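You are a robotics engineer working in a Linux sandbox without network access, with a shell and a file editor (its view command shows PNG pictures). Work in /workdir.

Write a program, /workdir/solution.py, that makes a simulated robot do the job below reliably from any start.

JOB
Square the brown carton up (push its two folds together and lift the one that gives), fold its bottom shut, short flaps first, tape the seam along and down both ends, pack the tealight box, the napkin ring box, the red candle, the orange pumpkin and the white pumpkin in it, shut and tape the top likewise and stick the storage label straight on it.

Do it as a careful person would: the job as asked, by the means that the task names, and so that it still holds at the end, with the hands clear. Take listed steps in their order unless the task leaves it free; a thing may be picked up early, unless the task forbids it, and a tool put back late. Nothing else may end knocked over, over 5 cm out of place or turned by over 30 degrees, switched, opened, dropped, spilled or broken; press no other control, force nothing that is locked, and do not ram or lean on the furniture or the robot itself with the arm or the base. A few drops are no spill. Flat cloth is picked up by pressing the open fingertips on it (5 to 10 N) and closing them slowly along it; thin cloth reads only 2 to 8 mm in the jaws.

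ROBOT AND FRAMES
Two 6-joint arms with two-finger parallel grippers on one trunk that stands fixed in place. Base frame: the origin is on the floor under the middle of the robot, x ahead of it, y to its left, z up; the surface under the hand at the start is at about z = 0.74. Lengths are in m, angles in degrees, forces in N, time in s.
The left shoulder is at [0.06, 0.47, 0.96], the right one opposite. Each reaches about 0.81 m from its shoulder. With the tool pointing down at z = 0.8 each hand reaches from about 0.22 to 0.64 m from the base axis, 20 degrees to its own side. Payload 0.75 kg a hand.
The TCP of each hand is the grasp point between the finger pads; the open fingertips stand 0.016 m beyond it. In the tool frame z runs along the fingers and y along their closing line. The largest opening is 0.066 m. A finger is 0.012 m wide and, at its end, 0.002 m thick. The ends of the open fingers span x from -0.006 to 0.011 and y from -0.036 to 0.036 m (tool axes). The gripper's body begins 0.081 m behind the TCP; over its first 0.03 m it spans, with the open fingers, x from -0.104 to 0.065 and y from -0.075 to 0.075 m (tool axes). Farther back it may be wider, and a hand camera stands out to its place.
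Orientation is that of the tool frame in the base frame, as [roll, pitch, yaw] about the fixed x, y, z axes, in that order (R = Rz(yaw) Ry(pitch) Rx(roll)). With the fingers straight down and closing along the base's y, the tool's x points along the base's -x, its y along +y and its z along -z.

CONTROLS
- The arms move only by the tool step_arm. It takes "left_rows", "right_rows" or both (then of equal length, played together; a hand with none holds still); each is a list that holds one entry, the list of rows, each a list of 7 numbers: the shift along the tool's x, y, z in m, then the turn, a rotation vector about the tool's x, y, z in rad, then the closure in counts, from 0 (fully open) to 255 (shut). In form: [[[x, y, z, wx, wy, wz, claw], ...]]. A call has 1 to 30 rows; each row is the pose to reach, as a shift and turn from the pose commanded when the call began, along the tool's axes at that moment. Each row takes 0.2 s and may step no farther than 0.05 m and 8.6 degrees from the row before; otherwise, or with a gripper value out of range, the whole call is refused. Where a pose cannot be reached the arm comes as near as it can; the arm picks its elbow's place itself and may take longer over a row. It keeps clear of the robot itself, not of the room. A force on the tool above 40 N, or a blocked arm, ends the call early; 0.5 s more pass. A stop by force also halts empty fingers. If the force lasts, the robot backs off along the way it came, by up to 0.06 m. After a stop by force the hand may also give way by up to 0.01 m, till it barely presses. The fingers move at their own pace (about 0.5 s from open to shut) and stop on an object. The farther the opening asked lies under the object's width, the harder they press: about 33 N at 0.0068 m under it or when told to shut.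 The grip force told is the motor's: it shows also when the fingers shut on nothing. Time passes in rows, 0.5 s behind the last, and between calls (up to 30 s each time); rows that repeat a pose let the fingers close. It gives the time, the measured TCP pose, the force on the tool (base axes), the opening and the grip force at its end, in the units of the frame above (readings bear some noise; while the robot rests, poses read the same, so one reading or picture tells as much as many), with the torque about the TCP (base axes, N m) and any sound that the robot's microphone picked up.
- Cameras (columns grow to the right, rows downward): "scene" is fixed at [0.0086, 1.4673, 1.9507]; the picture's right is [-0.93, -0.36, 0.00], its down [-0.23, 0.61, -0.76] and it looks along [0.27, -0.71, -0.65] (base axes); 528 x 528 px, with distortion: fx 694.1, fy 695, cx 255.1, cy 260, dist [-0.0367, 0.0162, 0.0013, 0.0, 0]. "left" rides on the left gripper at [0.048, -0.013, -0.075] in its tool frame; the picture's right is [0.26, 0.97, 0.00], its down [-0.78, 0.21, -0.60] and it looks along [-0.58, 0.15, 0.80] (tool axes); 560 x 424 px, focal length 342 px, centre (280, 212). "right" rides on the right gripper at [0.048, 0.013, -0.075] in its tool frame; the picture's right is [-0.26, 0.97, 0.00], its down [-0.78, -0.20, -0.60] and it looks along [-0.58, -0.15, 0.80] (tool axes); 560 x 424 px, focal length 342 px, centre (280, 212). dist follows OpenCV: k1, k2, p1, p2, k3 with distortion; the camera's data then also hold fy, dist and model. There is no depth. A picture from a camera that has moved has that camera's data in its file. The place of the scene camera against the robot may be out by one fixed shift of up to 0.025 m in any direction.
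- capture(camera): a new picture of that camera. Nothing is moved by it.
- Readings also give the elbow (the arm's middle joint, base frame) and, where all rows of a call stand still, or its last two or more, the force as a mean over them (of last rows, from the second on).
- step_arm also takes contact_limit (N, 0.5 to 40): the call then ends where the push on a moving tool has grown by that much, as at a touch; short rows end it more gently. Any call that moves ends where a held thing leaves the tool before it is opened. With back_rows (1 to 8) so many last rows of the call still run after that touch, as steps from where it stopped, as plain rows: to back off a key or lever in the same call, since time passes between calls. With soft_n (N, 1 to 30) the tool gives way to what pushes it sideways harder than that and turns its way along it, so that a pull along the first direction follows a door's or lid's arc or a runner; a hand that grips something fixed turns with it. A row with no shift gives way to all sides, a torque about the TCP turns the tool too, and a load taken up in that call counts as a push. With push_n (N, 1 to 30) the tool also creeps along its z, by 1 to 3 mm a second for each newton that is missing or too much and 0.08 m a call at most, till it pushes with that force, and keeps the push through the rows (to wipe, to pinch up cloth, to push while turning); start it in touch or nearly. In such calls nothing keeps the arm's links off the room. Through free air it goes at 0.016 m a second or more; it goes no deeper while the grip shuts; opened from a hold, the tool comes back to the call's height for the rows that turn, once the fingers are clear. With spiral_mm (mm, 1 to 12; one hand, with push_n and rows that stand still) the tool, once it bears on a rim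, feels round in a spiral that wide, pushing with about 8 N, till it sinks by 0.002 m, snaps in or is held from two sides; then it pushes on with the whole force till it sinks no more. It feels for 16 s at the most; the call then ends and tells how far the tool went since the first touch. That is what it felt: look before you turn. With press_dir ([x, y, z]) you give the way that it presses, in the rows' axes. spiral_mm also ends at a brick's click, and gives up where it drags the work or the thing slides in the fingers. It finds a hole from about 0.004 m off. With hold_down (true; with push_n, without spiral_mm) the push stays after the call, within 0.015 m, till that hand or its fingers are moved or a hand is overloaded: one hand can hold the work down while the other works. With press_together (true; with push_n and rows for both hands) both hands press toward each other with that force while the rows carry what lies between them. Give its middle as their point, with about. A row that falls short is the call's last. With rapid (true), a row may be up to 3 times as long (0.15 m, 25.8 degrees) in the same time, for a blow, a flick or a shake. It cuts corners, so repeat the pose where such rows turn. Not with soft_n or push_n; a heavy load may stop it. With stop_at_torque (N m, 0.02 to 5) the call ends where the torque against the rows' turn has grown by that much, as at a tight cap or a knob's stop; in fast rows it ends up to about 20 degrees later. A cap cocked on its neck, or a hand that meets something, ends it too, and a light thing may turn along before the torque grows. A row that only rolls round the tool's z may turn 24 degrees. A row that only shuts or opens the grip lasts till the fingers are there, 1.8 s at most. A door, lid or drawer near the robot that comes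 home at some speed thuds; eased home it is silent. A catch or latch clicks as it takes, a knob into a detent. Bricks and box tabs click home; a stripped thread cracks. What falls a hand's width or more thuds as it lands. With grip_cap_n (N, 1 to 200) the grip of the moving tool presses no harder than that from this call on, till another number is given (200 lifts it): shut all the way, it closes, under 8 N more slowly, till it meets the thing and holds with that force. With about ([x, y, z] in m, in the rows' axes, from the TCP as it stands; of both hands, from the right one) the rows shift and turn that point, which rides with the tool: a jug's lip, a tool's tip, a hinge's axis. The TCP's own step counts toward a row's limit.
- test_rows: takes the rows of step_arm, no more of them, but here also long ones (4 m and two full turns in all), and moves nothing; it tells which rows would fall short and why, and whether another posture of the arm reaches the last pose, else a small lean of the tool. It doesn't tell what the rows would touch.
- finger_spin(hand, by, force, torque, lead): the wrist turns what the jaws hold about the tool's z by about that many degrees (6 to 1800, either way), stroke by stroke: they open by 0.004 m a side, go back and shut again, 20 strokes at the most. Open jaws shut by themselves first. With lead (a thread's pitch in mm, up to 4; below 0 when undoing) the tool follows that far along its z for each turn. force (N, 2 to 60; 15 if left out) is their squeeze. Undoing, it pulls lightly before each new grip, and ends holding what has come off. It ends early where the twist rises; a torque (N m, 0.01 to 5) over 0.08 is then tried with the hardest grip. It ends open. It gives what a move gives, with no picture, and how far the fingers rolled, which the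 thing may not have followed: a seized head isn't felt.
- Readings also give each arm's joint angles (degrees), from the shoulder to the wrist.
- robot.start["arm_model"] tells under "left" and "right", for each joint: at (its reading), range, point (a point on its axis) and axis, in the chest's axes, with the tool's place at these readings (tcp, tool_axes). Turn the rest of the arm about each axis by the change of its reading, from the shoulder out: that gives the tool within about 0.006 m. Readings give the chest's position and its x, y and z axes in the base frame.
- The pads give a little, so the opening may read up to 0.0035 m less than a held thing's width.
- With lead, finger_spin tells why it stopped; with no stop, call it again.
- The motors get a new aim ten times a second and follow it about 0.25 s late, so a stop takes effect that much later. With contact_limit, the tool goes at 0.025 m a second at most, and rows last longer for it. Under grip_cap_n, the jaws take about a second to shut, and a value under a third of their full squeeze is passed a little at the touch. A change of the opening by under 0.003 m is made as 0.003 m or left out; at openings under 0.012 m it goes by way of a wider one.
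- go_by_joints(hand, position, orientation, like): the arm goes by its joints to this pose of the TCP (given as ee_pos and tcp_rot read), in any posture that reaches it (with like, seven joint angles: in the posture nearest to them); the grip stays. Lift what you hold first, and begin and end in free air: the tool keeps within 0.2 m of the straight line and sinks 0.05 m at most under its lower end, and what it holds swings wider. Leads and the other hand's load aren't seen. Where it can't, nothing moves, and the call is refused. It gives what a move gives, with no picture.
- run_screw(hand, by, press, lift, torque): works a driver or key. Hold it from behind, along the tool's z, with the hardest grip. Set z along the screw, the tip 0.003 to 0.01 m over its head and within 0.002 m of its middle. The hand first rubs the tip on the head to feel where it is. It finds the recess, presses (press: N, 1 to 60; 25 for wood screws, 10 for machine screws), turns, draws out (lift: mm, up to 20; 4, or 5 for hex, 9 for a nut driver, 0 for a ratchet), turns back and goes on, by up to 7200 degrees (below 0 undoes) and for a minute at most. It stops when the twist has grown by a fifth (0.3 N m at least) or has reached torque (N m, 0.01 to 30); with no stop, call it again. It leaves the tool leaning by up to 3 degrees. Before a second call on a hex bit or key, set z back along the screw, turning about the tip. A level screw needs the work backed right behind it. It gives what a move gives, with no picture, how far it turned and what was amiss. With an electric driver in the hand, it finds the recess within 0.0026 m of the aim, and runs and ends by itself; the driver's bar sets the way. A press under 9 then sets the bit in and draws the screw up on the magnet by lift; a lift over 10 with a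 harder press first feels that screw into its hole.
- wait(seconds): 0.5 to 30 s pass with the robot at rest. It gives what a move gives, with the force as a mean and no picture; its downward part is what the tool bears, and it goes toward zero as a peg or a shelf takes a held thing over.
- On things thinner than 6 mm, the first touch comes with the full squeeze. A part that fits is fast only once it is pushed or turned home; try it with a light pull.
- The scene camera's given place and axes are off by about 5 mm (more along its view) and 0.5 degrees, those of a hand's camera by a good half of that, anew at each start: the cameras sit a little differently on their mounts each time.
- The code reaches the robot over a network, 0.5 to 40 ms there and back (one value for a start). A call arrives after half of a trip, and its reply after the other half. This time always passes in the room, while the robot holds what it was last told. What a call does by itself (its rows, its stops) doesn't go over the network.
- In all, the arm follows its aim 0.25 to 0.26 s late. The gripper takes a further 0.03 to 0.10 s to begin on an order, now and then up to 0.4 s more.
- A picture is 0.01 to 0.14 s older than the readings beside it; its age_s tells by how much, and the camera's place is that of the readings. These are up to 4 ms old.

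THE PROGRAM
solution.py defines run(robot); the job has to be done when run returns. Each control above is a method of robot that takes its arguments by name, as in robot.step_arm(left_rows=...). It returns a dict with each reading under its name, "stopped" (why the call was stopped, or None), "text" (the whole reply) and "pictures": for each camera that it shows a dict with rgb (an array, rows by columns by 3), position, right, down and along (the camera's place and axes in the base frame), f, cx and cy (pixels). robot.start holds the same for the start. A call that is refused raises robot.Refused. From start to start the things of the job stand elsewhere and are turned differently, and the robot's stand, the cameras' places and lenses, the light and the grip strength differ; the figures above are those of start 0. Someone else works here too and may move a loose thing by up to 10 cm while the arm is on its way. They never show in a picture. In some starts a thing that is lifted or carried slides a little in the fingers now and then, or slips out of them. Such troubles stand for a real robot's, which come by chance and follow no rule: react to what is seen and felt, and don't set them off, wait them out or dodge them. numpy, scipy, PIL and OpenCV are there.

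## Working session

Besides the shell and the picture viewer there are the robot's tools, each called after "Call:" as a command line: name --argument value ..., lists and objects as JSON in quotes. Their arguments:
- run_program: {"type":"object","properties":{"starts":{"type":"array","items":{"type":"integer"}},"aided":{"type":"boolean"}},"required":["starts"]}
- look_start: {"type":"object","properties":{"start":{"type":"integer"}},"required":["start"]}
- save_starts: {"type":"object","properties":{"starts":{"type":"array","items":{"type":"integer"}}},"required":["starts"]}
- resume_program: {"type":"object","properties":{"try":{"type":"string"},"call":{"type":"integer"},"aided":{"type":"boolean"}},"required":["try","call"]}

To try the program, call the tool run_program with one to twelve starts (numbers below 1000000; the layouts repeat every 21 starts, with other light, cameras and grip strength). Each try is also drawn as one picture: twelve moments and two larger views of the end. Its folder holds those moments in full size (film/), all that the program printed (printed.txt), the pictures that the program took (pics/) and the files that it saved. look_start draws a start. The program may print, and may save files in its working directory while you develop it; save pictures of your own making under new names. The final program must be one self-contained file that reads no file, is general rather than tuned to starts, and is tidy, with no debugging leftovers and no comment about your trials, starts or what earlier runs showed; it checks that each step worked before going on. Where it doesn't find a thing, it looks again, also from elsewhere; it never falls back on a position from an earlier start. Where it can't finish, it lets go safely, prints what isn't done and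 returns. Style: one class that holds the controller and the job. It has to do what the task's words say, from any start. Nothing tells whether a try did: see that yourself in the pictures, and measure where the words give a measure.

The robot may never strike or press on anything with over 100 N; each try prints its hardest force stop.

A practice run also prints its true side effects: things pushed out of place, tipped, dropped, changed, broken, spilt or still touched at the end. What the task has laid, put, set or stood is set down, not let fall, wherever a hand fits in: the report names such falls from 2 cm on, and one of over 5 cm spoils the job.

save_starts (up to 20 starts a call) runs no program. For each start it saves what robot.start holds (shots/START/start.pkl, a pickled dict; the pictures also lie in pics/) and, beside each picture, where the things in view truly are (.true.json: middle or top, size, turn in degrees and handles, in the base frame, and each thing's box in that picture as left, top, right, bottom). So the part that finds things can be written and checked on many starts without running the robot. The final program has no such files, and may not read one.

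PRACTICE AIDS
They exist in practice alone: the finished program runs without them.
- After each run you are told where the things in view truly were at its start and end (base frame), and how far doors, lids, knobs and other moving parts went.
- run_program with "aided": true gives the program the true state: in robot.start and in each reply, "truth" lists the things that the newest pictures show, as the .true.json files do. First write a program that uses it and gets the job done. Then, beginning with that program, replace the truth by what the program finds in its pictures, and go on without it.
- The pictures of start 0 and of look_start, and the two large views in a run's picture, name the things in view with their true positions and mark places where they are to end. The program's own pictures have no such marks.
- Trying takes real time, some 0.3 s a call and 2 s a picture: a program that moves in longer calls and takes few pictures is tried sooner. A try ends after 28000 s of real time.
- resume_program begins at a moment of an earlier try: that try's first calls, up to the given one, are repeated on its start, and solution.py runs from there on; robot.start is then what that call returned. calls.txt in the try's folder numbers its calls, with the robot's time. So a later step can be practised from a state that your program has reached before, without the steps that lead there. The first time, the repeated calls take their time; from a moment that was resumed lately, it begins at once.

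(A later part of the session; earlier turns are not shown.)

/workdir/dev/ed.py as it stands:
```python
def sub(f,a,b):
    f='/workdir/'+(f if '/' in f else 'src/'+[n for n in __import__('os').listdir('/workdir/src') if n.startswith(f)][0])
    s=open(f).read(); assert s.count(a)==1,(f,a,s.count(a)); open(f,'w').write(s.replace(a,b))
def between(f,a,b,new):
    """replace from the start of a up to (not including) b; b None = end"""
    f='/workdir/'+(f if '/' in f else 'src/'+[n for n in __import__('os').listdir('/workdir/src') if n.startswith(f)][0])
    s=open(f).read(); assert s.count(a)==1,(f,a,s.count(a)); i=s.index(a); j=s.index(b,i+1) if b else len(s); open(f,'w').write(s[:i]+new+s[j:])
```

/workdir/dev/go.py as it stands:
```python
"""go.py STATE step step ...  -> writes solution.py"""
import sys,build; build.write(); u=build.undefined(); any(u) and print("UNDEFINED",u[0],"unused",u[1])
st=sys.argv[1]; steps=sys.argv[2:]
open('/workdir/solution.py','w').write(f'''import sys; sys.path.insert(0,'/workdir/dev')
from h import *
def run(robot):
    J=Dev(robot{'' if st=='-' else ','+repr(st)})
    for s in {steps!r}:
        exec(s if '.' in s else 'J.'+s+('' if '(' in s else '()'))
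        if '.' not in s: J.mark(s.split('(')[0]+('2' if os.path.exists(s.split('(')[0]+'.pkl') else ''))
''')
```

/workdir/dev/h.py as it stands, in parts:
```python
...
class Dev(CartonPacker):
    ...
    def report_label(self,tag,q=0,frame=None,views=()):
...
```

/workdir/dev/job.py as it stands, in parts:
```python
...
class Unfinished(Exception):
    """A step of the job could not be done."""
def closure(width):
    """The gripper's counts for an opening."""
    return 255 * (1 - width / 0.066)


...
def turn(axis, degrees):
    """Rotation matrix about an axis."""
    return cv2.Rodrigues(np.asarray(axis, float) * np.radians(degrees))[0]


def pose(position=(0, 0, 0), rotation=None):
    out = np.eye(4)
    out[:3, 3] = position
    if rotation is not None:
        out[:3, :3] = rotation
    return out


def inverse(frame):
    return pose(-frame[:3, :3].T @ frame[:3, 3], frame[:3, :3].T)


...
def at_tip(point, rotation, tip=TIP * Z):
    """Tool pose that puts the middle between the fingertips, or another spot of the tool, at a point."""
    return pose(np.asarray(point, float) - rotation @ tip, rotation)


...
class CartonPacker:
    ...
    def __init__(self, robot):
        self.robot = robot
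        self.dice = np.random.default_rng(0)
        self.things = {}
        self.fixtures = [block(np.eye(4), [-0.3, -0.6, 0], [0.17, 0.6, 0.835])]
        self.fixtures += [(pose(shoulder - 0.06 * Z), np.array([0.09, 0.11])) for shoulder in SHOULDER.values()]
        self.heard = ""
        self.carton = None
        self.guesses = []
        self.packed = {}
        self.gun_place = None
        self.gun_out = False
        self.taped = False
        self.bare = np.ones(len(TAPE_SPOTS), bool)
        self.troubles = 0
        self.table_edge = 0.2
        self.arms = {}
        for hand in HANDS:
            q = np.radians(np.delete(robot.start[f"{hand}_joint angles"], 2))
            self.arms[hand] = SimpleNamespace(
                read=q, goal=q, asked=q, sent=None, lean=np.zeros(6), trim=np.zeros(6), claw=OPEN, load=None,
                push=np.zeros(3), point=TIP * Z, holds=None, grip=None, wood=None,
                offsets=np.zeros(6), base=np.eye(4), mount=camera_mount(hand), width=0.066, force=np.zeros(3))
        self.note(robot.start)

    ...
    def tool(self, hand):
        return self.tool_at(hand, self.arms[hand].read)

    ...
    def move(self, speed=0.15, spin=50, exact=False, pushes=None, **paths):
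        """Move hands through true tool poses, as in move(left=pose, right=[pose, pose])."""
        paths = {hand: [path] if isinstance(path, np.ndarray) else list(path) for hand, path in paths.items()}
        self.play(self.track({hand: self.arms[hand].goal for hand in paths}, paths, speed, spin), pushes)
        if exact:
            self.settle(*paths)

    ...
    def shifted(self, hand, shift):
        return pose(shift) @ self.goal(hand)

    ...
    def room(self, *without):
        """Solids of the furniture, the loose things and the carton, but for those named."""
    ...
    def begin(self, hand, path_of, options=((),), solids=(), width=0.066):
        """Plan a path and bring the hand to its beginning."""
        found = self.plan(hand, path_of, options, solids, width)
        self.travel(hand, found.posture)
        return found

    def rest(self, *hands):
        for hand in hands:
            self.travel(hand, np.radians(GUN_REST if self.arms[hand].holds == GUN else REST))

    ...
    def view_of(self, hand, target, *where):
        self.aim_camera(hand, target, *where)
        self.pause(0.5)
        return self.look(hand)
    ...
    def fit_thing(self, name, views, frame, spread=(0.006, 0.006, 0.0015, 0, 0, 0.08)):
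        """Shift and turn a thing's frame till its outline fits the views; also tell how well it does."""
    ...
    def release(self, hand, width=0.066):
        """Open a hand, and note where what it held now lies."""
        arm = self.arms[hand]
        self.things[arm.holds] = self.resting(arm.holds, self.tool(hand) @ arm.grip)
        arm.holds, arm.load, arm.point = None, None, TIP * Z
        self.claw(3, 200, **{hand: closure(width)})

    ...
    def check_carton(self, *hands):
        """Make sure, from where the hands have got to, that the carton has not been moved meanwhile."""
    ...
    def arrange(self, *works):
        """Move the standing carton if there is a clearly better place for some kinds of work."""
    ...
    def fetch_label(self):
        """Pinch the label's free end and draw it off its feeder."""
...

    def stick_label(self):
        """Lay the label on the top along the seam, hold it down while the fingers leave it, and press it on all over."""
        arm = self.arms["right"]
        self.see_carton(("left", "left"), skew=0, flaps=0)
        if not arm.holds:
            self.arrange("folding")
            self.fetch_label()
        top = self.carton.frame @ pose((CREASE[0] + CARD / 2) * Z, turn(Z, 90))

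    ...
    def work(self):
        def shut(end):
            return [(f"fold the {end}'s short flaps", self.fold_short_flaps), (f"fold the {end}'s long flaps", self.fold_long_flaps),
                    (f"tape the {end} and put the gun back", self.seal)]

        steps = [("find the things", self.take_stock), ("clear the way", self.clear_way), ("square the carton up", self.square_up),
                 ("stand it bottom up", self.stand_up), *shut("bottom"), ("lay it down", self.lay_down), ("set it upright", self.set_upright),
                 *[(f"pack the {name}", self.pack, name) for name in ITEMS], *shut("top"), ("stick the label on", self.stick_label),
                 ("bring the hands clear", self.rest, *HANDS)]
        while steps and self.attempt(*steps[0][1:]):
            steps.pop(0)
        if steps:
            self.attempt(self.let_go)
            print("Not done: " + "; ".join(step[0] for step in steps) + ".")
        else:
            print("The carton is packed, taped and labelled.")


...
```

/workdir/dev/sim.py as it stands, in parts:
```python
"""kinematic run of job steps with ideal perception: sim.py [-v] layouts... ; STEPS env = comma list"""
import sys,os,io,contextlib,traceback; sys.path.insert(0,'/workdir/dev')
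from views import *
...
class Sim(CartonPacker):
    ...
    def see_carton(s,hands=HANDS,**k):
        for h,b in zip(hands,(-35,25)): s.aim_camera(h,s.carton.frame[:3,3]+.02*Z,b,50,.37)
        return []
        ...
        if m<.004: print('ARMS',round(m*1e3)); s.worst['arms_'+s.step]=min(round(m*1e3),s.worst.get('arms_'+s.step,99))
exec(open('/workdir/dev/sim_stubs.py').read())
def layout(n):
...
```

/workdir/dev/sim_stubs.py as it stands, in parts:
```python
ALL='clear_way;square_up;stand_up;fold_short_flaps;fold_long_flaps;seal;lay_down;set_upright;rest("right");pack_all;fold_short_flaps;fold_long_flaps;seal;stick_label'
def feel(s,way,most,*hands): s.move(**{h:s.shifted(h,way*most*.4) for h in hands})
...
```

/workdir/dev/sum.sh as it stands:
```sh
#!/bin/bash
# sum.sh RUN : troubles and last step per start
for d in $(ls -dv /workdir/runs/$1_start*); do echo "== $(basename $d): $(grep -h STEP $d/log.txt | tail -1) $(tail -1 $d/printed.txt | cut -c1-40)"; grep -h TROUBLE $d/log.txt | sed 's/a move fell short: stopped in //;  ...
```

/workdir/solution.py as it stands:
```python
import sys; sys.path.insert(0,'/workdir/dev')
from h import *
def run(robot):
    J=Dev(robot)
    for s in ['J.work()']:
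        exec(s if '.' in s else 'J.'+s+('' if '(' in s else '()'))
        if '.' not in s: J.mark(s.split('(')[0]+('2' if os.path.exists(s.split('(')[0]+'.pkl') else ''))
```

```bash
cd /workdir/dev && cat > /tmp/e3.py <<'EOF'
import sys; sys.path.insert(0,'/workdir/dev')
from ed import *
between('70','    def stick_label(self):',None,'''    def label_place(self, aside):
        """Frame of the label on the top, along the seam and so far beside it."""
        return self.carton.frame @ pose([-aside, 0, TOP], turn(Z, 90))

    def ready_to_dab(self, aside):
        """Bring the left hand beside the label's place; gives a function that presses so far along from the label's middle."""
        def bear(x, lean):
            return [self.label_place(aside) @ at_tip([x, 0, z], turn(Y, lean) @ aim(-Z, -Y)) for z in (0.035, 0.014, 0.004)]

        def sweep(lean):
            return [bear(x, lean)[0] for x in (0.09, -0.047)]

        def dab(x):
            self.move(0.06, pushes={"left": 0 * Z}, left=[self.shifted("left", 0.01 * Z), bear(x, lean)[1]])
            self.move(0.03, pushes={"left": -8 * Z}, left=[bear(x, lean)[2]] * 3)

        self.arms["left"].claw, self.arms["left"].point = closure(0.045), TIP * Z
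        lean, = self.begin("left", sweep, [(35,), (43,), (51,)]).option
        self.check_carton("left")
        return dab

    def lay_label(self):
        """Lay the label on the top and hold it down while the fingers leave it."""
        def lay(aside):
            return [self.label_place(aside) @ at_tip([x, 0, z], turn(Y, pitch + DROOP), -0.043 * X) @ inverse(arm.grip) for x, z, pitch in (
                (-0.028, 0.11, 20), (-0.028, 0.07, 20), (-0.031, 0.05, 25), (-0.036, 0.025, 38), (-0.038, 0.012, 47),
                (-0.08, 0.012, 47), (-0.12, 0.07, 47))]

        if self.label_aside is not None:
            return
        arm = self.arms["right"]
        self.see_carton(("left", "left"), skew=0, flaps=0)
        if not arm.holds:
            self.arrange("folding")
            self.fetch_label()
        aside, = self.begin("right", lay, [(-0.044,), (0.044,)], self.room("carton")).option
        frame = self.tool("right") @ arm.grip
        views = [self.view_of("left", frame[:3, 3], 0, 55, 0.25)]
        frame, quality = self.fit_thing(LABEL, views, frame, (0.003, 0.006, 0, 0, 0, 0.12))
        self.report_label("in hand", quality, frame, views)
        if quality > 0.3:
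            arm.grip = inverse(self.tool("right")) @ frame
        path, dab = lay(aside), self.ready_to_dab(aside)
        self.move(0.05, exact=True, right=path[:2])
        self.move(0.03, 20, right=path[2:5])
        self.report_label("laid")
        dab(0.017)
        self.release("right", 0.017)
        self.things[LABEL], self.label_aside = self.label_place(aside), aside
        self.move(0.03, right=path[5:])
        self.report_label("left")
        self.move(0.06, pushes={"left": 0 * Z}, left=self.shifted("left", 0.03 * Z))

    def smooth_label(self):
        """Press the label on all over, and see that it lies straight."""
        self.rest("right")
        if self.troubles:
            self.see_carton(("left", "left"), skew=0, flaps=0)
        dab, wanted = self.ready_to_dab(self.label_aside), self.label_place(self.label_aside)
        for x in (0.047, 0.03, 0, -0.03, -0.047):
            dab(x)
        self.move(0.06, pushes={"left": 0 * Z}, left=self.shifted("left", 0.03 * Z))
        self.arms["left"].claw = OPEN
        views = [self.view_of("left", wanted[:3, 3], 0, 70, 0.25)]
        frame, quality = self.fit_thing(LABEL, views, wanted, (0.008, 0.008, 0.001, 0, 0, 0.1))
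        self.report_label("stuck", quality, frame, views)
        if quality < 0.3 or gap(frame, wanted)[1] > 8:
            raise Unfinished("the label is not straight on the top")
''')
sub('90','''("stick the label on", self.stick_label),
                 ("bring the hands clear", self.rest, *HANDS)]''','''("lay the label on", self.lay_label),
                 ("press the label on", self.smooth_label), ("bring the hands clear", self.rest, *HANDS)]''')
sub('10','''        self.taped = False
''','''        self.taped = False
        self.label_aside = None
''')
sub('dev/sim_stubs.py','seal;stick_label','seal;lay_label;smooth_label')
EOF
python3 /tmp/e3.py; python3 go.py - 'J.work()'; time OMP_NUM_THREADS=1 STEPS=work python3 sim.py 2 0 | cut -c1-420
```

```text
2 ok t=983 calls=488 cpu=59 {'ft': '43,-8,32', 'twist': 0.43, 'up': ' 76 76', 'roll': ' 80,0,0 80,10,15', 'tuck': ' 53 56', 'pft': '40,-2,37', 'lower': -1, 'g': ' p24 p24 f31', 'clamp': -3}
0 ok t=921 calls=456 cpu=60 {'ft': '39,-5,37', 'lift': 2, 'up': ' 76 76', 'roll': ' 80,0,0 80,15,15', 'tuck': ' 55 61', 'lay': 2, 'twist': 0.43, 'pft': '38,-3,38', 'lower': -1}
real	1m1.009s
user	1m58.631s
sys	0m0.133s
```

```bash
cd /workdir/dev && python3 go.py - 'J.LETGO=1' 'J.work()' && cat ../solution.py
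```

```text
import sys; sys.path.insert(0,'/workdir/dev')
from h import *
def run(robot):
    J=Dev(robot)
    for s in ['J.LETGO=1', 'J.work()']:
        exec(s if '.' in s else 'J.'+s+('' if '(' in s else '()'))
        if '.' not in s: J.mark(s.split('(')[0]+('2' if os.path.exists(s.split('(')[0]+'.pkl') else ''))
```

Call:
run_program --starts '[1,2,3,4,5,6,8,16]' --aided true

```text
start 1: the program ran to its end; ended at 514 s after 187 calls; force stops 0; side effects: none; picture: runs/087_start1/film.png
truly, at the start (base frame, m): brown carton middle [0.45, 0.085, 0.742], turned -90.0 degrees; tealight box middle [0.555, 0.48, 0.758], turned -160.0 degrees; brown carton inside top [0.4, 0.085, 0.828], turned -90.0 degrees; napkin ring box middle [0.46, 0.36, 0.76], turned 80.0 degrees; red candle middle [0.641, 0.157, 0.761], turned 159.0 degrees; orange pumpkin middle [0.371, 0.466, 0.762], turned -78.0 degrees; white pumpkin middle [0.514, 0.253, 0.762], turned 175.0 degrees; storage label middle [0.675, -0.34, 0.815], turned -90.0 degrees; brown carton back bottom flap middle [0.351, -0.085, 0.752], turned to 0.0 degrees (shut 90.0, open 0.0); brown carton front bottom flap middle [0.351, 0.085, 0.742], turned to 0.0 degrees (shut 90.0, open 0.0); brown carton back wall middle [0.45, -0.085, 0.752], turned to 178.0 degrees (shut 90.0, open 0.0); brown carton left bottom flap middle [0.355, 0.12, 0.749], turned to 0.0 degrees (shut 90.0, open 0.0); brown carton left wall middle [0.45, 0.12, 0.749], turned to 2.0 degrees (shut 90.0, open 0.0); brown carton back top flap middle [0.549, -0.085, 0.752], turned to 0.0 degrees (shut 90.0, open 0.0); brown carton front top flap middle [0.549, 0.085, 0.742], turned to 0.0 degrees (shut 90.0, open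 0.0); brown carton left top flap middle [0.545, 0.12, 0.749], turned to 0.0 degrees (shut 90.0, open 0.0)
truly, at the end (base frame, m): brown carton middle [0.431, 0.165, 0.767], turned -94.0 degrees; tealight box middle [0.555, 0.48, 0.758], turned -160.0 degrees; brown carton inside top [0.381, 0.15, 0.852], turned -94.0 degrees; napkin ring box middle [0.46, 0.36, 0.76], turned 80.0 degrees; red candle middle [0.641, 0.157, 0.761], turned 159.0 degrees; orange pumpkin middle [0.371, 0.466, 0.762], turned -78.0 degrees; white pumpkin middle [0.514, 0.253, 0.762], turned 175.0 degrees; storage label middle [0.675, -0.34, 0.815], turned -90.0 degrees; red tape gun middle [0.429, -0.356, 0.769], turned 10.0 degrees; brown carton left bottom flap middle [0.339, 0.203, 0.797], turned to -0.6 degrees (shut 90.0, open 0.0); brown carton left wall middle [0.433, 0.197, 0.796], turned to 12.2 degrees (shut 90.0, open 0.0); brown carton front bottom flap middle [0.333, 0.172, 0.768], turned to 1.1 degrees (shut 90.0, open 0.0); brown carton left top flap middle [0.528, 0.191, 0.796], turned to 0.1 degrees (shut 90.0, open 0.0); brown carton front top flap middle [0.53, 0.159, 0.767], turned to 0.3 degrees (shut 90.0, open 0.0)
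truly, parts that move: brown carton back bottom flap turns from 90 (shut) to 0 (open) degrees: 0 at the start, -0.5 to 0 on the way, -0.5 at the end; brown carton front bottom flap turns from 90 (shut) to 0 (open) degrees: 0 at the start, 0 to 1.1 on the way, 1.1 at the end; brown carton back wall turns from 90 (shut) to 0 (open) degrees: 178 at the start, 51.5 to 178 on the way, 167.8 at the end; brown carton left bottom flap turns from 90 (shut) to 0 (open) degrees: 0 at the start, -0.6 to 0 on the way, -0.6 at the end; brown carton left wall turns from 90 (shut) to 0 (open) degrees: 2 at the start, 2 to 128.5 on the way, 12.2 at the end; brown carton back top flap turns from 90 (shut) to 0 (open) degrees: 0 at the start, 0 to 0 on the way, 0 at the end; brown carton front top flap turns from 90 (shut) to 0 (open) degrees: 0 at the start, 0 to 0.3 on the way, 0.3 at the end; brown carton left top flap turns from 90 (shut) to 0 (open) degrees: 0 at the start, 0 to 0.1 on the way, 0.1 at the end
Not done: stand it bottom up; fold the bottom's short flaps; fold the bottom's long flaps; tape the bottom and put the gun back; lay it down; set it upright; pack the tealight box; pack the napkin ring box; pack the red candle; pack the orange pumpkin; pack the white pumpkin; fold the top's short flaps; fold the top's long flaps; tape the top and put the gun back; lay the label on; press the label on; bring the hands clear.

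start 2: the program ran to its end; ended at 663 s after 404 calls; force stops 0; side effects: none; picture: runs/087_start2/film.png
truly, at the start (base frame, m): brown carton middle [0.5, -0.015, 0.742], turned -90.0 degrees; tealight box middle [0.458, 0.287, 0.758], turned 24.0 degrees; brown carton inside top [0.45, -0.015, 0.828], turned -90.0 degrees; napkin ring box middle [0.707, 0.177, 0.76], turned -99.0 degrees; red candle middle [0.455, 0.159, 0.761], turned -153.0 degrees; orange pumpkin middle [0.454, 0.38, 0.762], turned 103.0 degrees; white pumpkin middle [0.367, 0.191, 0.762], turned 41.0 degrees; storage label middle [0.725, -0.44, 0.815], turned -90.0 degrees; brown carton front bottom flap middle [0.401, -0.015, 0.742], turned to 0.0 degrees (shut 90.0, open 0.0); brown carton left bottom flap middle [0.405, 0.02, 0.749], turned to 0.0 degrees (shut 90.0, open 0.0); brown carton back bottom flap middle [0.401, -0.185, 0.752], turned to 0.0 degrees (shut 90.0, open 0.0); brown carton left wall middle [0.5, 0.02, 0.749], turned to 2.0 degrees (shut 90.0, open 0.0); brown carton back wall middle [0.5, -0.185, 0.752], turned to 178.0 degrees (shut 90.0, open 0.0); brown carton left top flap middle [0.595, 0.02, 0.749], turned to 0.0 degrees (shut 90.0, open 0.0); brown carton front top flap middle [0.599, -0.015, 0.742], turned to 0.0 degrees (shut 90.0, open 0.0); brown carton back top flap middle [0.599, -0.185, 0.752], turned to 0.0 degrees (shut 90.0, open 0.0)
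truly, at the end (base frame, m): brown carton middle [0.347, -0.137, 0.881], turned -58.0 degrees; tealight box middle [0.458, 0.287, 0.758], turned 24.0 degrees; brown carton inside top [0.421, -0.091, 0.931], turned -58.0 degrees; napkin ring box middle [0.707, 0.177, 0.76], turned -99.0 degrees; red candle middle [0.455, 0.159, 0.761], turned -153.0 degrees; orange pumpkin middle [0.454, 0.38, 0.762], turned 103.0 degrees; white pumpkin middle [0.367, 0.191, 0.762], turned 41.0 degrees; storage label middle [0.725, -0.44, 0.815], turned -90.0 degrees; brown carton right bottom flap middle [0.466, -0.159, 0.933], turned to 90.0 degrees (shut 90.0, open 0.0); brown carton right wall middle [0.488, -0.196, 0.881], turned to 87.7 degrees (shut 90.0, open 0.0); brown carton front bottom flap middle [0.384, -0.114, 0.937], turned to 90.2 degrees (shut 90.0, open 0.0); red tape gun middle [0.497, -0.589, 0.767], turned 107.0 degrees; brown carton right top flap middle [0.488, -0.196, 0.787], turned to 0.0 degrees (shut 90.0, open 0.0); brown carton back bottom flap middle [0.461, -0.073, 0.937], turned to 90.3 degrees (shut 90.0, open 0.0); brown carton front top flap middle [0.348, -0.137, 0.783], turned to 1.3 degrees (shut 90.0, open 0.0); brown carton left bottom flap middle [0.379, -0.028, 0.933], turned to 90.0 degrees (shut 90.0, open 0.0)
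truly, parts that move: brown carton front bottom flap turns from 90 (shut) to 0 (open) degrees: 0 at the start, -2.9 to 90.3 on the way, 90.2 at the end; brown carton left bottom flap turns from 90 (shut) to 0 (open) degrees: 0 at the start, 0 to 136.2 on the way, 90 at the end; brown carton back bottom flap turns from 90 (shut) to 0 (open) degrees: 0 at the start, -3.3 to 90.3 on the way, 90.3 at the end; brown carton left wall turns from 90 (shut) to 0 (open) degrees: 2 at the start, 2 to 135 on the way, 87.7 at the end; brown carton back wall turns from 90 (shut) to 0 (open) degrees: 178 at the start, 45 to 178 on the way, 92.3 at the end; brown carton left top flap turns from 90 (shut) to 0 (open) degrees: 0 at the start, 0 to 0 on the way, 0 at the end; brown carton front top flap turns from 90 (shut) to 0 (open) degrees: 0 at the start, 0 to 1.4 on the way, 1.3 at the end; brown carton back top flap turns from 90 (shut) to 0 (open) degrees: 0 at the start, 0 to 0.9 on the way, 0.5 at the end
Not done: tape the bottom and put the gun back; lay it down; set it upright; pack the tealight box; pack the napkin ring box; pack the red candle; pack the orange pumpkin; pack the white pumpkin; fold the top's short flaps; fold the top's long flaps; tape the top and put the gun back; lay the label on; press the label on; bring the hands clear.

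start 3: the program ran to its end; ended at 1673 s after 1016 calls; force stops 0; side effects: tape gun on the floor; picture: runs/087_start3/film.png
truly, at the start (base frame, m): brown carton middle [0.466, -0.001, 0.742], turned -89.0 degrees; tealight box middle [0.663, 0.127, 0.758], turned 75.0 degrees; brown carton inside top [0.417, -0.002, 0.828], turned -89.0 degrees; napkin ring box middle [0.313, 0.28, 0.76], turned -95.0 degrees; red candle middle [0.636, 0.271, 0.761], turned -51.0 degrees; orange pumpkin middle [0.439, 0.178, 0.762], turned 4.0 degrees; white pumpkin middle [0.523, 0.253, 0.762], turned 107.0 degrees; storage label middle [0.777, -0.422, 0.815], turned -63.0 degrees; brown carton back bottom flap middle [0.371, -0.173, 0.752], turned to 0.0 degrees (shut 90.0, open 0.0); brown carton right bottom flap middle [0.376, -0.208, 0.745], turned to -0.0 degrees (shut 90.0, open 0.0); brown carton front bottom flap middle [0.367, -0.003, 0.742], turned to 0.0 degrees (shut 90.0, open 0.0); brown carton back wall middle [0.47, -0.171, 0.752], turned to 178.0 degrees (shut 90.0, open 0.0); brown carton left bottom flap middle [0.37, 0.032, 0.749], turned to 0.0 degrees (shut 90.0, open 0.0); brown carton right wall middle [0.47, -0.207, 0.745], turned to 2.0 degrees (shut 90.0, open 0.0); brown carton left wall middle [0.465, 0.034, 0.749], turned to 2.0 degrees (shut 90.0, open 0.0); brown carton left top flap middle [0.56, 0.036, 0.749], turned to 0.0 degrees (shut 90.0, open 0.0)
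truly, at the end (base frame, m): brown carton middle [0.446, 0.016, 0.797], turned -52.0 degrees; napkin ring box middle [0.375, -0.112, 0.767], turned 136.0 degrees; white pumpkin middle [0.458, -0.061, 0.77], turned 147.0 degrees; storage label middle [0.777, -0.422, 0.815], turned -63.0 degrees; brown carton right top flap middle [0.427, -0.103, 0.849], turned to 90.0 degrees (shut 90.0, open 0.0); brown carton right wall middle [0.455, -0.136, 0.797], turned to 87.7 degrees (shut 90.0, open 0.0); brown carton back top flap middle [0.348, -0.069, 0.853], turned to 90.2 degrees (shut 90.0, open 0.0); brown carton back wall middle [0.313, -0.095, 0.797], turned to 92.3 degrees (shut 90.0, open 0.0)
truly, parts that move: brown carton back bottom flap turns from 90 (shut) to 0 (open) degrees: 0 at the start, -10.9 to 90.3 on the way, 90.2 at the end; brown carton right bottom flap turns from 90 (shut) to 0 (open) degrees: -0 at the start, -0 to 129.8 on the way, 89.7 at the end; brown carton front bottom flap turns from 90 (shut) to 0 (open) degrees: 0 at the start, -9.8 to 90.3 on the way, 90 at the end; brown carton back wall turns from 90 (shut) to 0 (open) degrees: 178 at the start, 45 to 178 on the way, 92.3 at the end; brown carton left bottom flap turns from 90 (shut) to 0 (open) degrees: 0 at the start, 0 to 129.6 on the way, 89.8 at the end; brown carton right wall turns from 90 (shut) to 0 (open) degrees: 2 at the start, 2 to 135 on the way, 87.7 at the end; brown carton left wall turns from 90 (shut) to 0 (open) degrees: 2 at the start, 2 to 135 on the way, 87.7 at the end; brown carton left top flap turns from 90 (shut) to 0 (open) degrees: 0 at the start, 0 to 130.9 on the way, 90 at the end
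Not done: tape the top and put the gun back; lay the label on; press the label on; bring the hands clear.

start 4: the program ran to its end; ended at 1593 s after 921 calls; force stops 0; side effects: none; picture: runs/087_start4/film.png
truly, at the start (base frame, m): brown carton middle [0.326, 0.064, 0.742], turned -86.0 degrees; tealight box middle [0.476, 0.435, 0.758], turned 132.0 degrees; brown carton inside top [0.277, 0.06, 0.828], turned -86.0 degrees; napkin ring box middle [0.307, 0.352, 0.76], turned 16.0 degrees; red candle middle [0.655, 0.123, 0.761], turned 97.0 degrees; orange pumpkin middle [0.438, 0.31, 0.762], turned 76.0 degrees; white pumpkin middle [0.571, 0.2, 0.762], turned 41.0 degrees; storage label middle [0.646, -0.39, 0.815], turned -91.0 degrees; brown carton back wall middle [0.34, -0.105, 0.752], turned to 178.0 degrees (shut 90.0, open 0.0); brown carton back top flap middle [0.438, -0.097, 0.752], turned to 0.0 degrees (shut 90.0, open 0.0); brown carton back bottom flap middle [0.241, -0.113, 0.752], turned to 0.0 degrees (shut 90.0, open 0.0); brown carton left wall middle [0.324, 0.099, 0.749], turned to 2.0 degrees (shut 90.0, open 0.0); brown carton front top flap middle [0.425, 0.072, 0.742], turned to 0.0 degrees (shut 90.0, open 0.0); brown carton front bottom flap middle [0.228, 0.057, 0.742], turned to 0.0 degrees (shut 90.0, open 0.0); brown carton left top flap middle [0.418, 0.107, 0.749], turned to 0.0 degrees (shut 90.0, open 0.0); brown carton left bottom flap middle [0.229, 0.092, 0.749], turned to 0.0 degrees (shut 90.0, open 0.0)
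truly, at the end (base frame, m): brown carton middle [0.436, 0.014, 0.797], turned -53.0 degrees; storage label middle [0.646, -0.39, 0.815], turned -91.0 degrees; red tape gun middle [0.399, -0.337, 0.769], turned 14.0 degrees; brown carton right wall middle [0.441, -0.138, 0.797], turned to 87.7 degrees (shut 90.0, open 0.0); brown carton back top flap middle [0.336, -0.069, 0.853], turned to 90.3 degrees (shut 90.0, open 0.0); label feeder middle [0.672, -0.39, 0.777], turned -91.0 degrees
truly, parts that move: brown carton back wall turns from 90 (shut) to 0 (open) degrees: 178 at the start, 50.9 to 178 on the way, 92.3 at the end; brown carton back top flap turns from 90 (shut) to 0 (open) degrees: 0 at the start, -2.5 to 90.3 on the way, 90.3 at the end; brown carton back bottom flap turns from 90 (shut) to 0 (open) degrees: 0 at the start, -12.4 to 90.3 on the way, 90 at the end; brown carton left wall turns from 90 (shut) to 0 (open) degrees: 2 at the start, 2 to 129.1 on the way, 87.7 at the end; brown carton front top flap turns from 90 (shut) to 0 (open) degrees: 0 at the start, -1.4 to 90.3 on the way, 90.3 at the end; brown carton front bottom flap turns from 90 (shut) to 0 (open) degrees: 0 at the start, -10.7 to 90.3 on the way, 90 at the end; brown carton left top flap turns from 90 (shut) to 0 (open) degrees: 0 at the start, 0 to 119.1 on the way, 90 at the end; brown carton left bottom flap turns from 90 (shut) to 0 (open) degrees: 0 at the start, 0 to 117.2 on the way, 89.7 at the end
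Not done: tape the top and put the gun back; lay the label on; press the label on; bring the hands clear.

start 5: the program ran to its end; ended at 329 s after 181 calls; force stops 2, the hardest at 45 N; side effects: none; picture: runs/087_start5/film.png
truly, at the start (base frame, m): brown carton middle [0.45, -0.015, 0.742], turned -90.0 degrees; tealight box middle [0.5, 0.196, 0.758], turned 86.0 degrees; brown carton inside top [0.4, -0.015, 0.828], turned -90.0 degrees; napkin ring box middle [0.525, 0.389, 0.76], turned -142.0 degrees; red candle middle [0.638, 0.074, 0.761], turned 150.0 degrees; orange pumpkin middle [0.412, 0.186, 0.762], turned -51.0 degrees; white pumpkin middle [0.377, 0.388, 0.762], turned 151.0 degrees; storage label middle [0.675, -0.44, 0.815], turned -90.0 degrees; brown carton back bottom flap middle [0.351, -0.185, 0.752], turned to 0.0 degrees (shut 90.0, open 0.0); brown carton front bottom flap middle [0.351, -0.015, 0.742], turned to 0.0 degrees (shut 90.0, open 0.0); brown carton right bottom flap middle [0.355, -0.22, 0.745], turned to -0.0 degrees (shut 90.0, open 0.0); brown carton left bottom flap middle [0.355, 0.02, 0.749], turned to 0.0 degrees (shut 90.0, open 0.0); brown carton back wall middle [0.45, -0.185, 0.752], turned to 178.0 degrees (shut 90.0, open 0.0); brown carton left wall middle [0.45, 0.02, 0.749], turned to 2.0 degrees (shut 90.0, open 0.0); brown carton right wall middle [0.45, -0.22, 0.745], turned to 2.0 degrees (shut 90.0, open 0.0); brown carton back top flap middle [0.549, -0.185, 0.752], turned to 0.0 degrees (shut 90.0, open 0.0)
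truly, at the end (base frame, m): brown carton middle [0.403, 0.054, 0.761], turned -81.0 degrees; tealight box middle [0.507, 0.203, 0.758], turned 86.0 degrees; brown carton inside top [0.356, 0.032, 0.847], turned -81.0 degrees; napkin ring box middle [0.525, 0.389, 0.76], turned -142.0 degrees; red candle middle [0.638, 0.074, 0.761], turned 150.0 degrees; orange pumpkin middle [0.415, 0.197, 0.762], turned -53.0 degrees; storage label middle [0.675, -0.44, 0.815], turned -90.0 degrees; red tape gun middle [0.429, -0.456, 0.769], turned 10.0 degrees; brown carton right bottom flap middle [0.342, -0.163, 0.743], turned to 1.2 degrees (shut 90.0, open 0.0); brown carton back bottom flap middle [0.333, -0.131, 0.766], turned to -1.3 degrees (shut 90.0, open 0.0); brown carton right wall middle [0.436, -0.148, 0.742], turned to 9.3 degrees (shut 90.0, open 0.0); brown carton back wall middle [0.43, -0.115, 0.765], turned to 170.7 degrees (shut 90.0, open 0.0); brown carton left wall middle [0.398, 0.086, 0.784], turned to 9.3 degrees (shut 90.0, open 0.0); brown carton left bottom flap middle [0.304, 0.071, 0.785], turned to -1.2 degrees (shut 90.0, open 0.0)
truly, parts that move: brown carton back bottom flap turns from 90 (shut) to 0 (open) degrees: 0 at the start, -1.3 to 0 on the way, -1.3 at the end; brown carton front bottom flap turns from 90 (shut) to 0 (open) degrees: 0 at the start, 0 to 5.3 on the way, 1.2 at the end; brown carton right bottom flap turns from 90 (shut) to 0 (open) degrees: -0 at the start, -0 to 4.4 on the way, 1.2 at the end; brown carton left bottom flap turns from 90 (shut) to 0 (open) degrees: 0 at the start, -5 to 0.3 on the way, -1.2 at the end; brown carton back wall turns from 90 (shut) to 0 (open) degrees: 178 at the start, 48.4 to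 178 on the way, 170.7 at the end; brown carton left wall turns from 90 (shut) to 0 (open) degrees: 2 at the start, 2 to 131.6 on the way, 9.3 at the end; brown carton right wall turns from 90 (shut) to 0 (open) degrees: 2 at the start, 2 to 131.6 on the way, 9.3 at the end; brown carton back top flap turns from 90 (shut) to 0 (open) degrees: 0 at the start, -9.7 to 0.1 on the way, -1.2 at the end
Not done: square the carton up; stand it bottom up; fold the bottom's short flaps; fold the bottom's long flaps; tape the bottom and put the gun back; lay it down; set it upright; pack the tealight box; pack the napkin ring box; pack the red candle; pack the orange pumpkin; pack the white pumpkin; fold the top's short flaps; fold the top's long flaps; tape the top and put the gun back; lay the label on; press the label on; bring the hands clear.

start 6: the program ran to its end; ended at 455 s after 158 calls; force stops 0; side effects: none; picture: runs/087_start6/film.png
truly, at the start (base frame, m): brown carton middle [0.419, 0.028, 0.742], turned -88.0 degrees; tealight box middle [0.494, 0.504, 0.758], turned -179.0 degrees; brown carton inside top [0.369, 0.026, 0.828], turned -88.0 degrees; napkin ring box middle [0.692, 0.147, 0.76], turned -78.0 degrees; red candle middle [0.472, 0.336, 0.761], turned -9.0 degrees; orange pumpkin middle [0.325, 0.465, 0.762], turned -76.0 degrees; white pumpkin middle [0.338, 0.261, 0.762], turned 51.0 degrees; storage label middle [0.675, -0.34, 0.815], turned -90.0 degrees; brown carton front bottom flap middle [0.32, 0.024, 0.742], turned to 0.0 degrees (shut 90.0, open 0.0); brown carton left bottom flap middle [0.322, 0.059, 0.749], turned to 0.0 degrees (shut 90.0, open 0.0); brown carton back bottom flap middle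 [0.326, -0.146, 0.752], turned to 0.0 degrees (shut 90.0, open 0.0); brown carton left wall middle [0.417, 0.063, 0.749], turned to 2.0 degrees (shut 90.0, open 0.0); brown carton right bottom flap middle [0.332, -0.18, 0.745], turned to -0.0 degrees (shut 90.0, open 0.0); brown carton back wall middle [0.425, -0.142, 0.752], turned to 178.0 degrees (shut 90.0, open 0.0); brown carton right wall middle [0.426, -0.177, 0.745], turned to 2.0 degrees (shut 90.0, open 0.0); brown carton left top flap middle [0.512, 0.067, 0.749], turned to 0.0 degrees (shut 90.0, open 0.0)
truly, at the end (base frame, m): storage label middle [0.675, -0.34, 0.815], turned -90.0 degrees; brown carton left wall middle [0.368, 0.141, 0.961], turned to 63.6 degrees (shut 90.0, open 0.0); brown carton left top flap middle [0.461, 0.159, 0.959], turned to 1.5 degrees (shut 90.0, open 0.0); brown carton left bottom flap middle [0.275, 0.122, 0.959], turned to 1.5 degrees (shut 90.0, open 0.0); red tape gun middle [0.429, -0.356, 0.769], turned 10.0 degrees; brown carton front bottom flap middle [0.265, 0.154, 0.85], turned to 0.7 degrees (shut 90.0, open 0.0)
truly, parts that move: brown carton front bottom flap turns from 90 (shut) to 0 (open) degrees: 0 at the start, 0 to 0.7 on the way, 0.7 at the end; brown carton left bottom flap turns from 90 (shut) to 0 (open) degrees: 0 at the start, 0 to 1.8 on the way, 1.5 at the end; brown carton back bottom flap turns from 90 (shut) to 0 (open) degrees: 0 at the start, 0 to 0 on the way, 0 at the end; brown carton left wall turns from 90 (shut) to 0 (open) degrees: 2 at the start, 2 to 130.8 on the way, 63.6 at the end; brown carton right bottom flap turns from 90 (shut) to 0 (open) degrees: -0 at the start, -0 to 1 on the way, 1 at the end; brown carton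 back wall turns from 90 (shut) to 0 (open) degrees: 178 at the start, 49.2 to 178 on the way, 116.4 at the end; brown carton right wall turns from 90 (shut) to 0 (open) degrees: 2 at the start, 2 to 130.8 on the way, 63.6 at the end; brown carton left top flap turns from 90 (shut) to 0 (open) degrees: 0 at the start, 0 to 2.2 on the way, 1.5 at the end
Not done: square the carton up; stand it bottom up; fold the bottom's short flaps; fold the bottom's long flaps; tape the bottom and put the gun back; lay it down; set it upright; pack the tealight box; pack the napkin ring box; pack the red candle; pack the orange pumpkin; pack the white pumpkin; fold the top's short flaps; fold the top's long flaps; tape the top and put the gun back; lay the label on; press the label on; bring the hands clear.

start 8: the program ran to its end; ended at 458 s after 218 calls; force stops 0; side effects: none; picture: runs/087_start8/film.png
truly, at the start (base frame, m): brown carton middle [0.499, -0.054, 0.742], turned -92.0 degrees; tealight box middle [0.321, 0.159, 0.758], turned -178.0 degrees; brown carton inside top [0.449, -0.052, 0.828], turned -92.0 degrees; napkin ring box middle [0.411, 0.26, 0.76], turned -88.0 degrees; red candle middle [0.46, 0.365, 0.761], turned -110.0 degrees; orange pumpkin middle [0.515, 0.259, 0.762], turned 2.0 degrees; white pumpkin middle [0.437, 0.158, 0.762], turned -142.0 degrees; storage label middle [0.682, -0.48, 0.815], turned -76.0 degrees; brown carton front bottom flap middle [0.4, -0.05, 0.742], turned to 0.0 degrees (shut 90.0, open 0.0); brown carton left bottom flap middle [0.405, -0.015, 0.749], turned to 0.0 degrees (shut 90.0, open 0.0); brown carton back bottom flap middle [0.394, -0.22, 0.752], turned to 0.0 degrees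 (shut 90.0, open 0.0); brown carton right bottom flap middle [0.397, -0.255, 0.745], turned to -0.0 degrees (shut 90.0, open 0.0); brown carton left wall middle [0.5, -0.019, 0.749], turned to 2.0 degrees (shut 90.0, open 0.0); brown carton back wall middle [0.493, -0.224, 0.752], turned to 178.0 degrees (shut 90.0, open 0.0); brown carton left top flap middle [0.595, -0.022, 0.749], turned to 0.0 degrees (shut 90.0, open 0.0); brown carton front top flap middle [0.597, -0.057, 0.742], turned to 0.0 degrees (shut 90.0, open 0.0)
truly, at the end (base frame, m): tealight box middle [0.321, 0.159, 0.758], turned -178.0 degrees; napkin ring box middle [0.411, 0.26, 0.76], turned -88.0 degrees; red candle middle [0.46, 0.365, 0.761], turned -110.0 degrees; orange pumpkin middle [0.515, 0.259, 0.762], turned 2.0 degrees; white pumpkin middle [0.437, 0.16, 0.762], turned -141.0 degrees; storage label middle [0.682, -0.48, 0.815], turned -76.0 degrees; red tape gun middle [0.413, -0.422, 0.769], turned 22.0 degrees; brown carton right bottom flap middle [0.424, -0.135, 0.827], turned to 0.1 degrees (shut 90.0, open 0.0); brown carton left bottom flap middle [0.431, 0.108, 0.828], turned to 0.1 degrees (shut 90.0, open 0.0); brown carton right wall middle [0.519, -0.138, 0.827], turned to 80.8 degrees (shut 90.0, open 0.0); brown carton back bottom flap middle [0.423, -0.027, 0.913], turned to 0.3 degrees (shut 90.0, open 0.0); brown carton left wall middle [0.526, 0.106, 0.828], turned to 80.8 degrees (shut 90.0, open 0.0)
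truly, parts that move: brown carton front bottom flap turns from 90 (shut) to 0 (open) degrees: 0 at the start, 0 to 1.9 on the way, 0.8 at the end; brown carton left bottom flap turns from 90 (shut) to 0 (open) degrees: 0 at the start, 0 to 0.1 on the way, 0.1 at the end; brown carton back bottom flap turns from 90 (shut) to 0 (open) degrees: 0 at the start, 0 to 0.3 on the way, 0.3 at the end; brown carton right bottom flap turns from 90 (shut) to 0 (open) degrees: -0 at the start, -0 to 0.1 on the way, 0.1 at the end; brown carton left wall turns from 90 (shut) to 0 (open) degrees: 2 at the start, 2 to 135 on the way, 80.8 at the end; brown carton back wall turns from 90 (shut) to 0 (open) degrees: 178 at the start, 45 to 178 on the way, 99.2 at the end; brown carton left top flap turns from 90 (shut) to 0 (open) degrees: 0 at the start, 0 to 0.1 on the way, 0.1 at the end; brown carton front top flap turns from 90 (shut) to 0 (open) degrees: 0 at the start, 0 to 0.6 on the way, 0.6 at the end
Not done: stand it bottom up; fold the bottom's short flaps; fold the bottom's long flaps; tape the bottom and put the gun back; lay it down; set it upright; pack the tealight box; pack the napkin ring box; pack the red candle; pack the orange pumpkin; pack the white pumpkin; fold the top's short flaps; fold the top's long flaps; tape the top and put the gun back; lay the label on; press the label on; bring the hands clear.

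start 16: the program ran to its end; ended at 823 s after 438 calls; force stops 1, the hardest at 48 N; side effects: none; picture: runs/087_start16/film.png
truly, at the start (base frame, m): tealight box middle [0.561, -0.016, 0.758], turned -138.0 degrees; brown carton inside top [0.285, 0.22, 0.828], turned -90.0 degrees; napkin ring box middle [0.564, 0.511, 0.76], turned 162.0 degrees; red candle middle [0.63, 0.305, 0.761], turned 127.0 degrees; orange pumpkin middle [0.373, 0.469, 0.762], turned -108.0 degrees; white pumpkin middle [0.544, 0.411, 0.762], turned 179.0 degrees; storage label middle [0.665, -0.176, 0.815], turned -82.0 degrees; brown carton left wall middle [0.334, 0.255, 0.749], turned to 2.0 degrees (shut 90.0, open 0.0); brown carton left top flap middle [0.429, 0.255, 0.749], turned to 0.0 degrees (shut 90.0, open 0.0); brown carton left bottom flap middle [0.239, 0.255, 0.749], turned to 0.0 degrees (shut 90.0, open 0.0); brown carton back wall middle [0.335, 0.05, 0.752], turned to 178.0 degrees (shut 90.0, open 0.0); brown carton back bottom flap middle [0.236, 0.05, 0.752], turned to 0.0 degrees (shut 90.0, open 0.0); brown carton right bottom flap middle [0.24, 0.014, 0.745], turned to -0.0 degrees (shut 90.0, open 0.0); brown carton front top flap middle [0.433, 0.22, 0.742], turned to 0.0 degrees (shut 90.0, open 0.0); brown carton front bottom flap middle [0.236, 0.219, 0.742], turned to 0.0 degrees (shut 90.0, open 0.0); brown carton back top flap middle [0.434, 0.051, 0.752], turned to 0.0 degrees (shut 90.0, open 0.0)
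truly, at the end (base frame, m): brown carton middle [0.287, -0.038, 0.881], turned -45.0 degrees; tealight box middle [0.549, 0.213, 0.758], turned -168.0 degrees; brown carton inside top [0.349, 0.022, 0.931], turned -45.0 degrees; napkin ring box middle [0.564, 0.511, 0.76], turned 162.0 degrees; red candle middle [0.63, 0.305, 0.761], turned 127.0 degrees; orange pumpkin middle [0.373, 0.469, 0.762], turned -108.0 degrees; white pumpkin middle [0.544, 0.411, 0.762], turned 179.0 degrees; storage label middle [0.665, -0.176, 0.815], turned -82.0 degrees; brown carton left wall middle [0.266, 0.107, 0.881], turned to 87.8 degrees (shut 90.0, open 0.0); brown carton left bottom flap middle [0.295, 0.075, 0.933], turned to 90.0 degrees (shut 90.0, open 0.0); brown carton back wall middle [0.415, 0.079, 0.881], turned to 92.2 degrees (shut 90.0, open 0.0); brown carton back bottom flap middle [0.385, 0.049, 0.937], turned to 90.2 degrees (shut 90.0, open 0.0); red tape gun middle [0.404, -0.172, 0.769], turned 0.0 degrees; brown carton right wall middle [0.437, -0.066, 0.881], turned to 87.8 degrees (shut 90.0, open 0.0); brown carton right bottom flap middle [0.408, -0.035, 0.933], turned to 90.0 degrees (shut 90.0, open 0.0); brown carton left top flap middle [0.266, 0.107, 0.787], turned to -0.0 degrees (shut 90.0, open 0.0)
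truly, parts that move: brown carton left wall turns from 90 (shut) to 0 (open) degrees: 2 at the start, 2 to 135 on the way, 87.8 at the end; brown carton left top flap turns from 90 (shut) to 0 (open) degrees: 0 at the start, 0 to 0 on the way, -0 at the end; brown carton left bottom flap turns from 90 (shut) to 0 (open) degrees: 0 at the start, 0 to 126.9 on the way, 90 at the end; brown carton back wall turns from 90 (shut) to 0 (open) degrees: 178 at the start, 45 to 178 on the way, 92.2 at the end; brown carton back bottom flap turns from 90 (shut) to 0 (open) degrees: 0 at the start, -2.1 to 90.3 on the way, 90.2 at the end; brown carton right bottom flap turns from 90 (shut) to 0 (open) degrees: -0 at the start, -0 to 129.7 on the way, 90 at the end; brown carton front top flap turns from 90 (shut) to 0 (open) degrees: 0 at the start, -1 to 2 on the way, -0.9 at the end; brown carton front bottom flap turns from 90 (shut) to 0 (open) degrees: 0 at the start, -2 to 90.3 on the way, 90.2 at the end
Not done: tape the bottom and put the gun back; lay it down; set it upright; pack the tealight box; pack the napkin ring box; pack the red candle; pack the orange pumpkin; pack the white pumpkin; fold the top's short flaps; fold the top's long flaps; tape the top and put the gun back; lay the label on; press the label on; bring the hands clear.
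```

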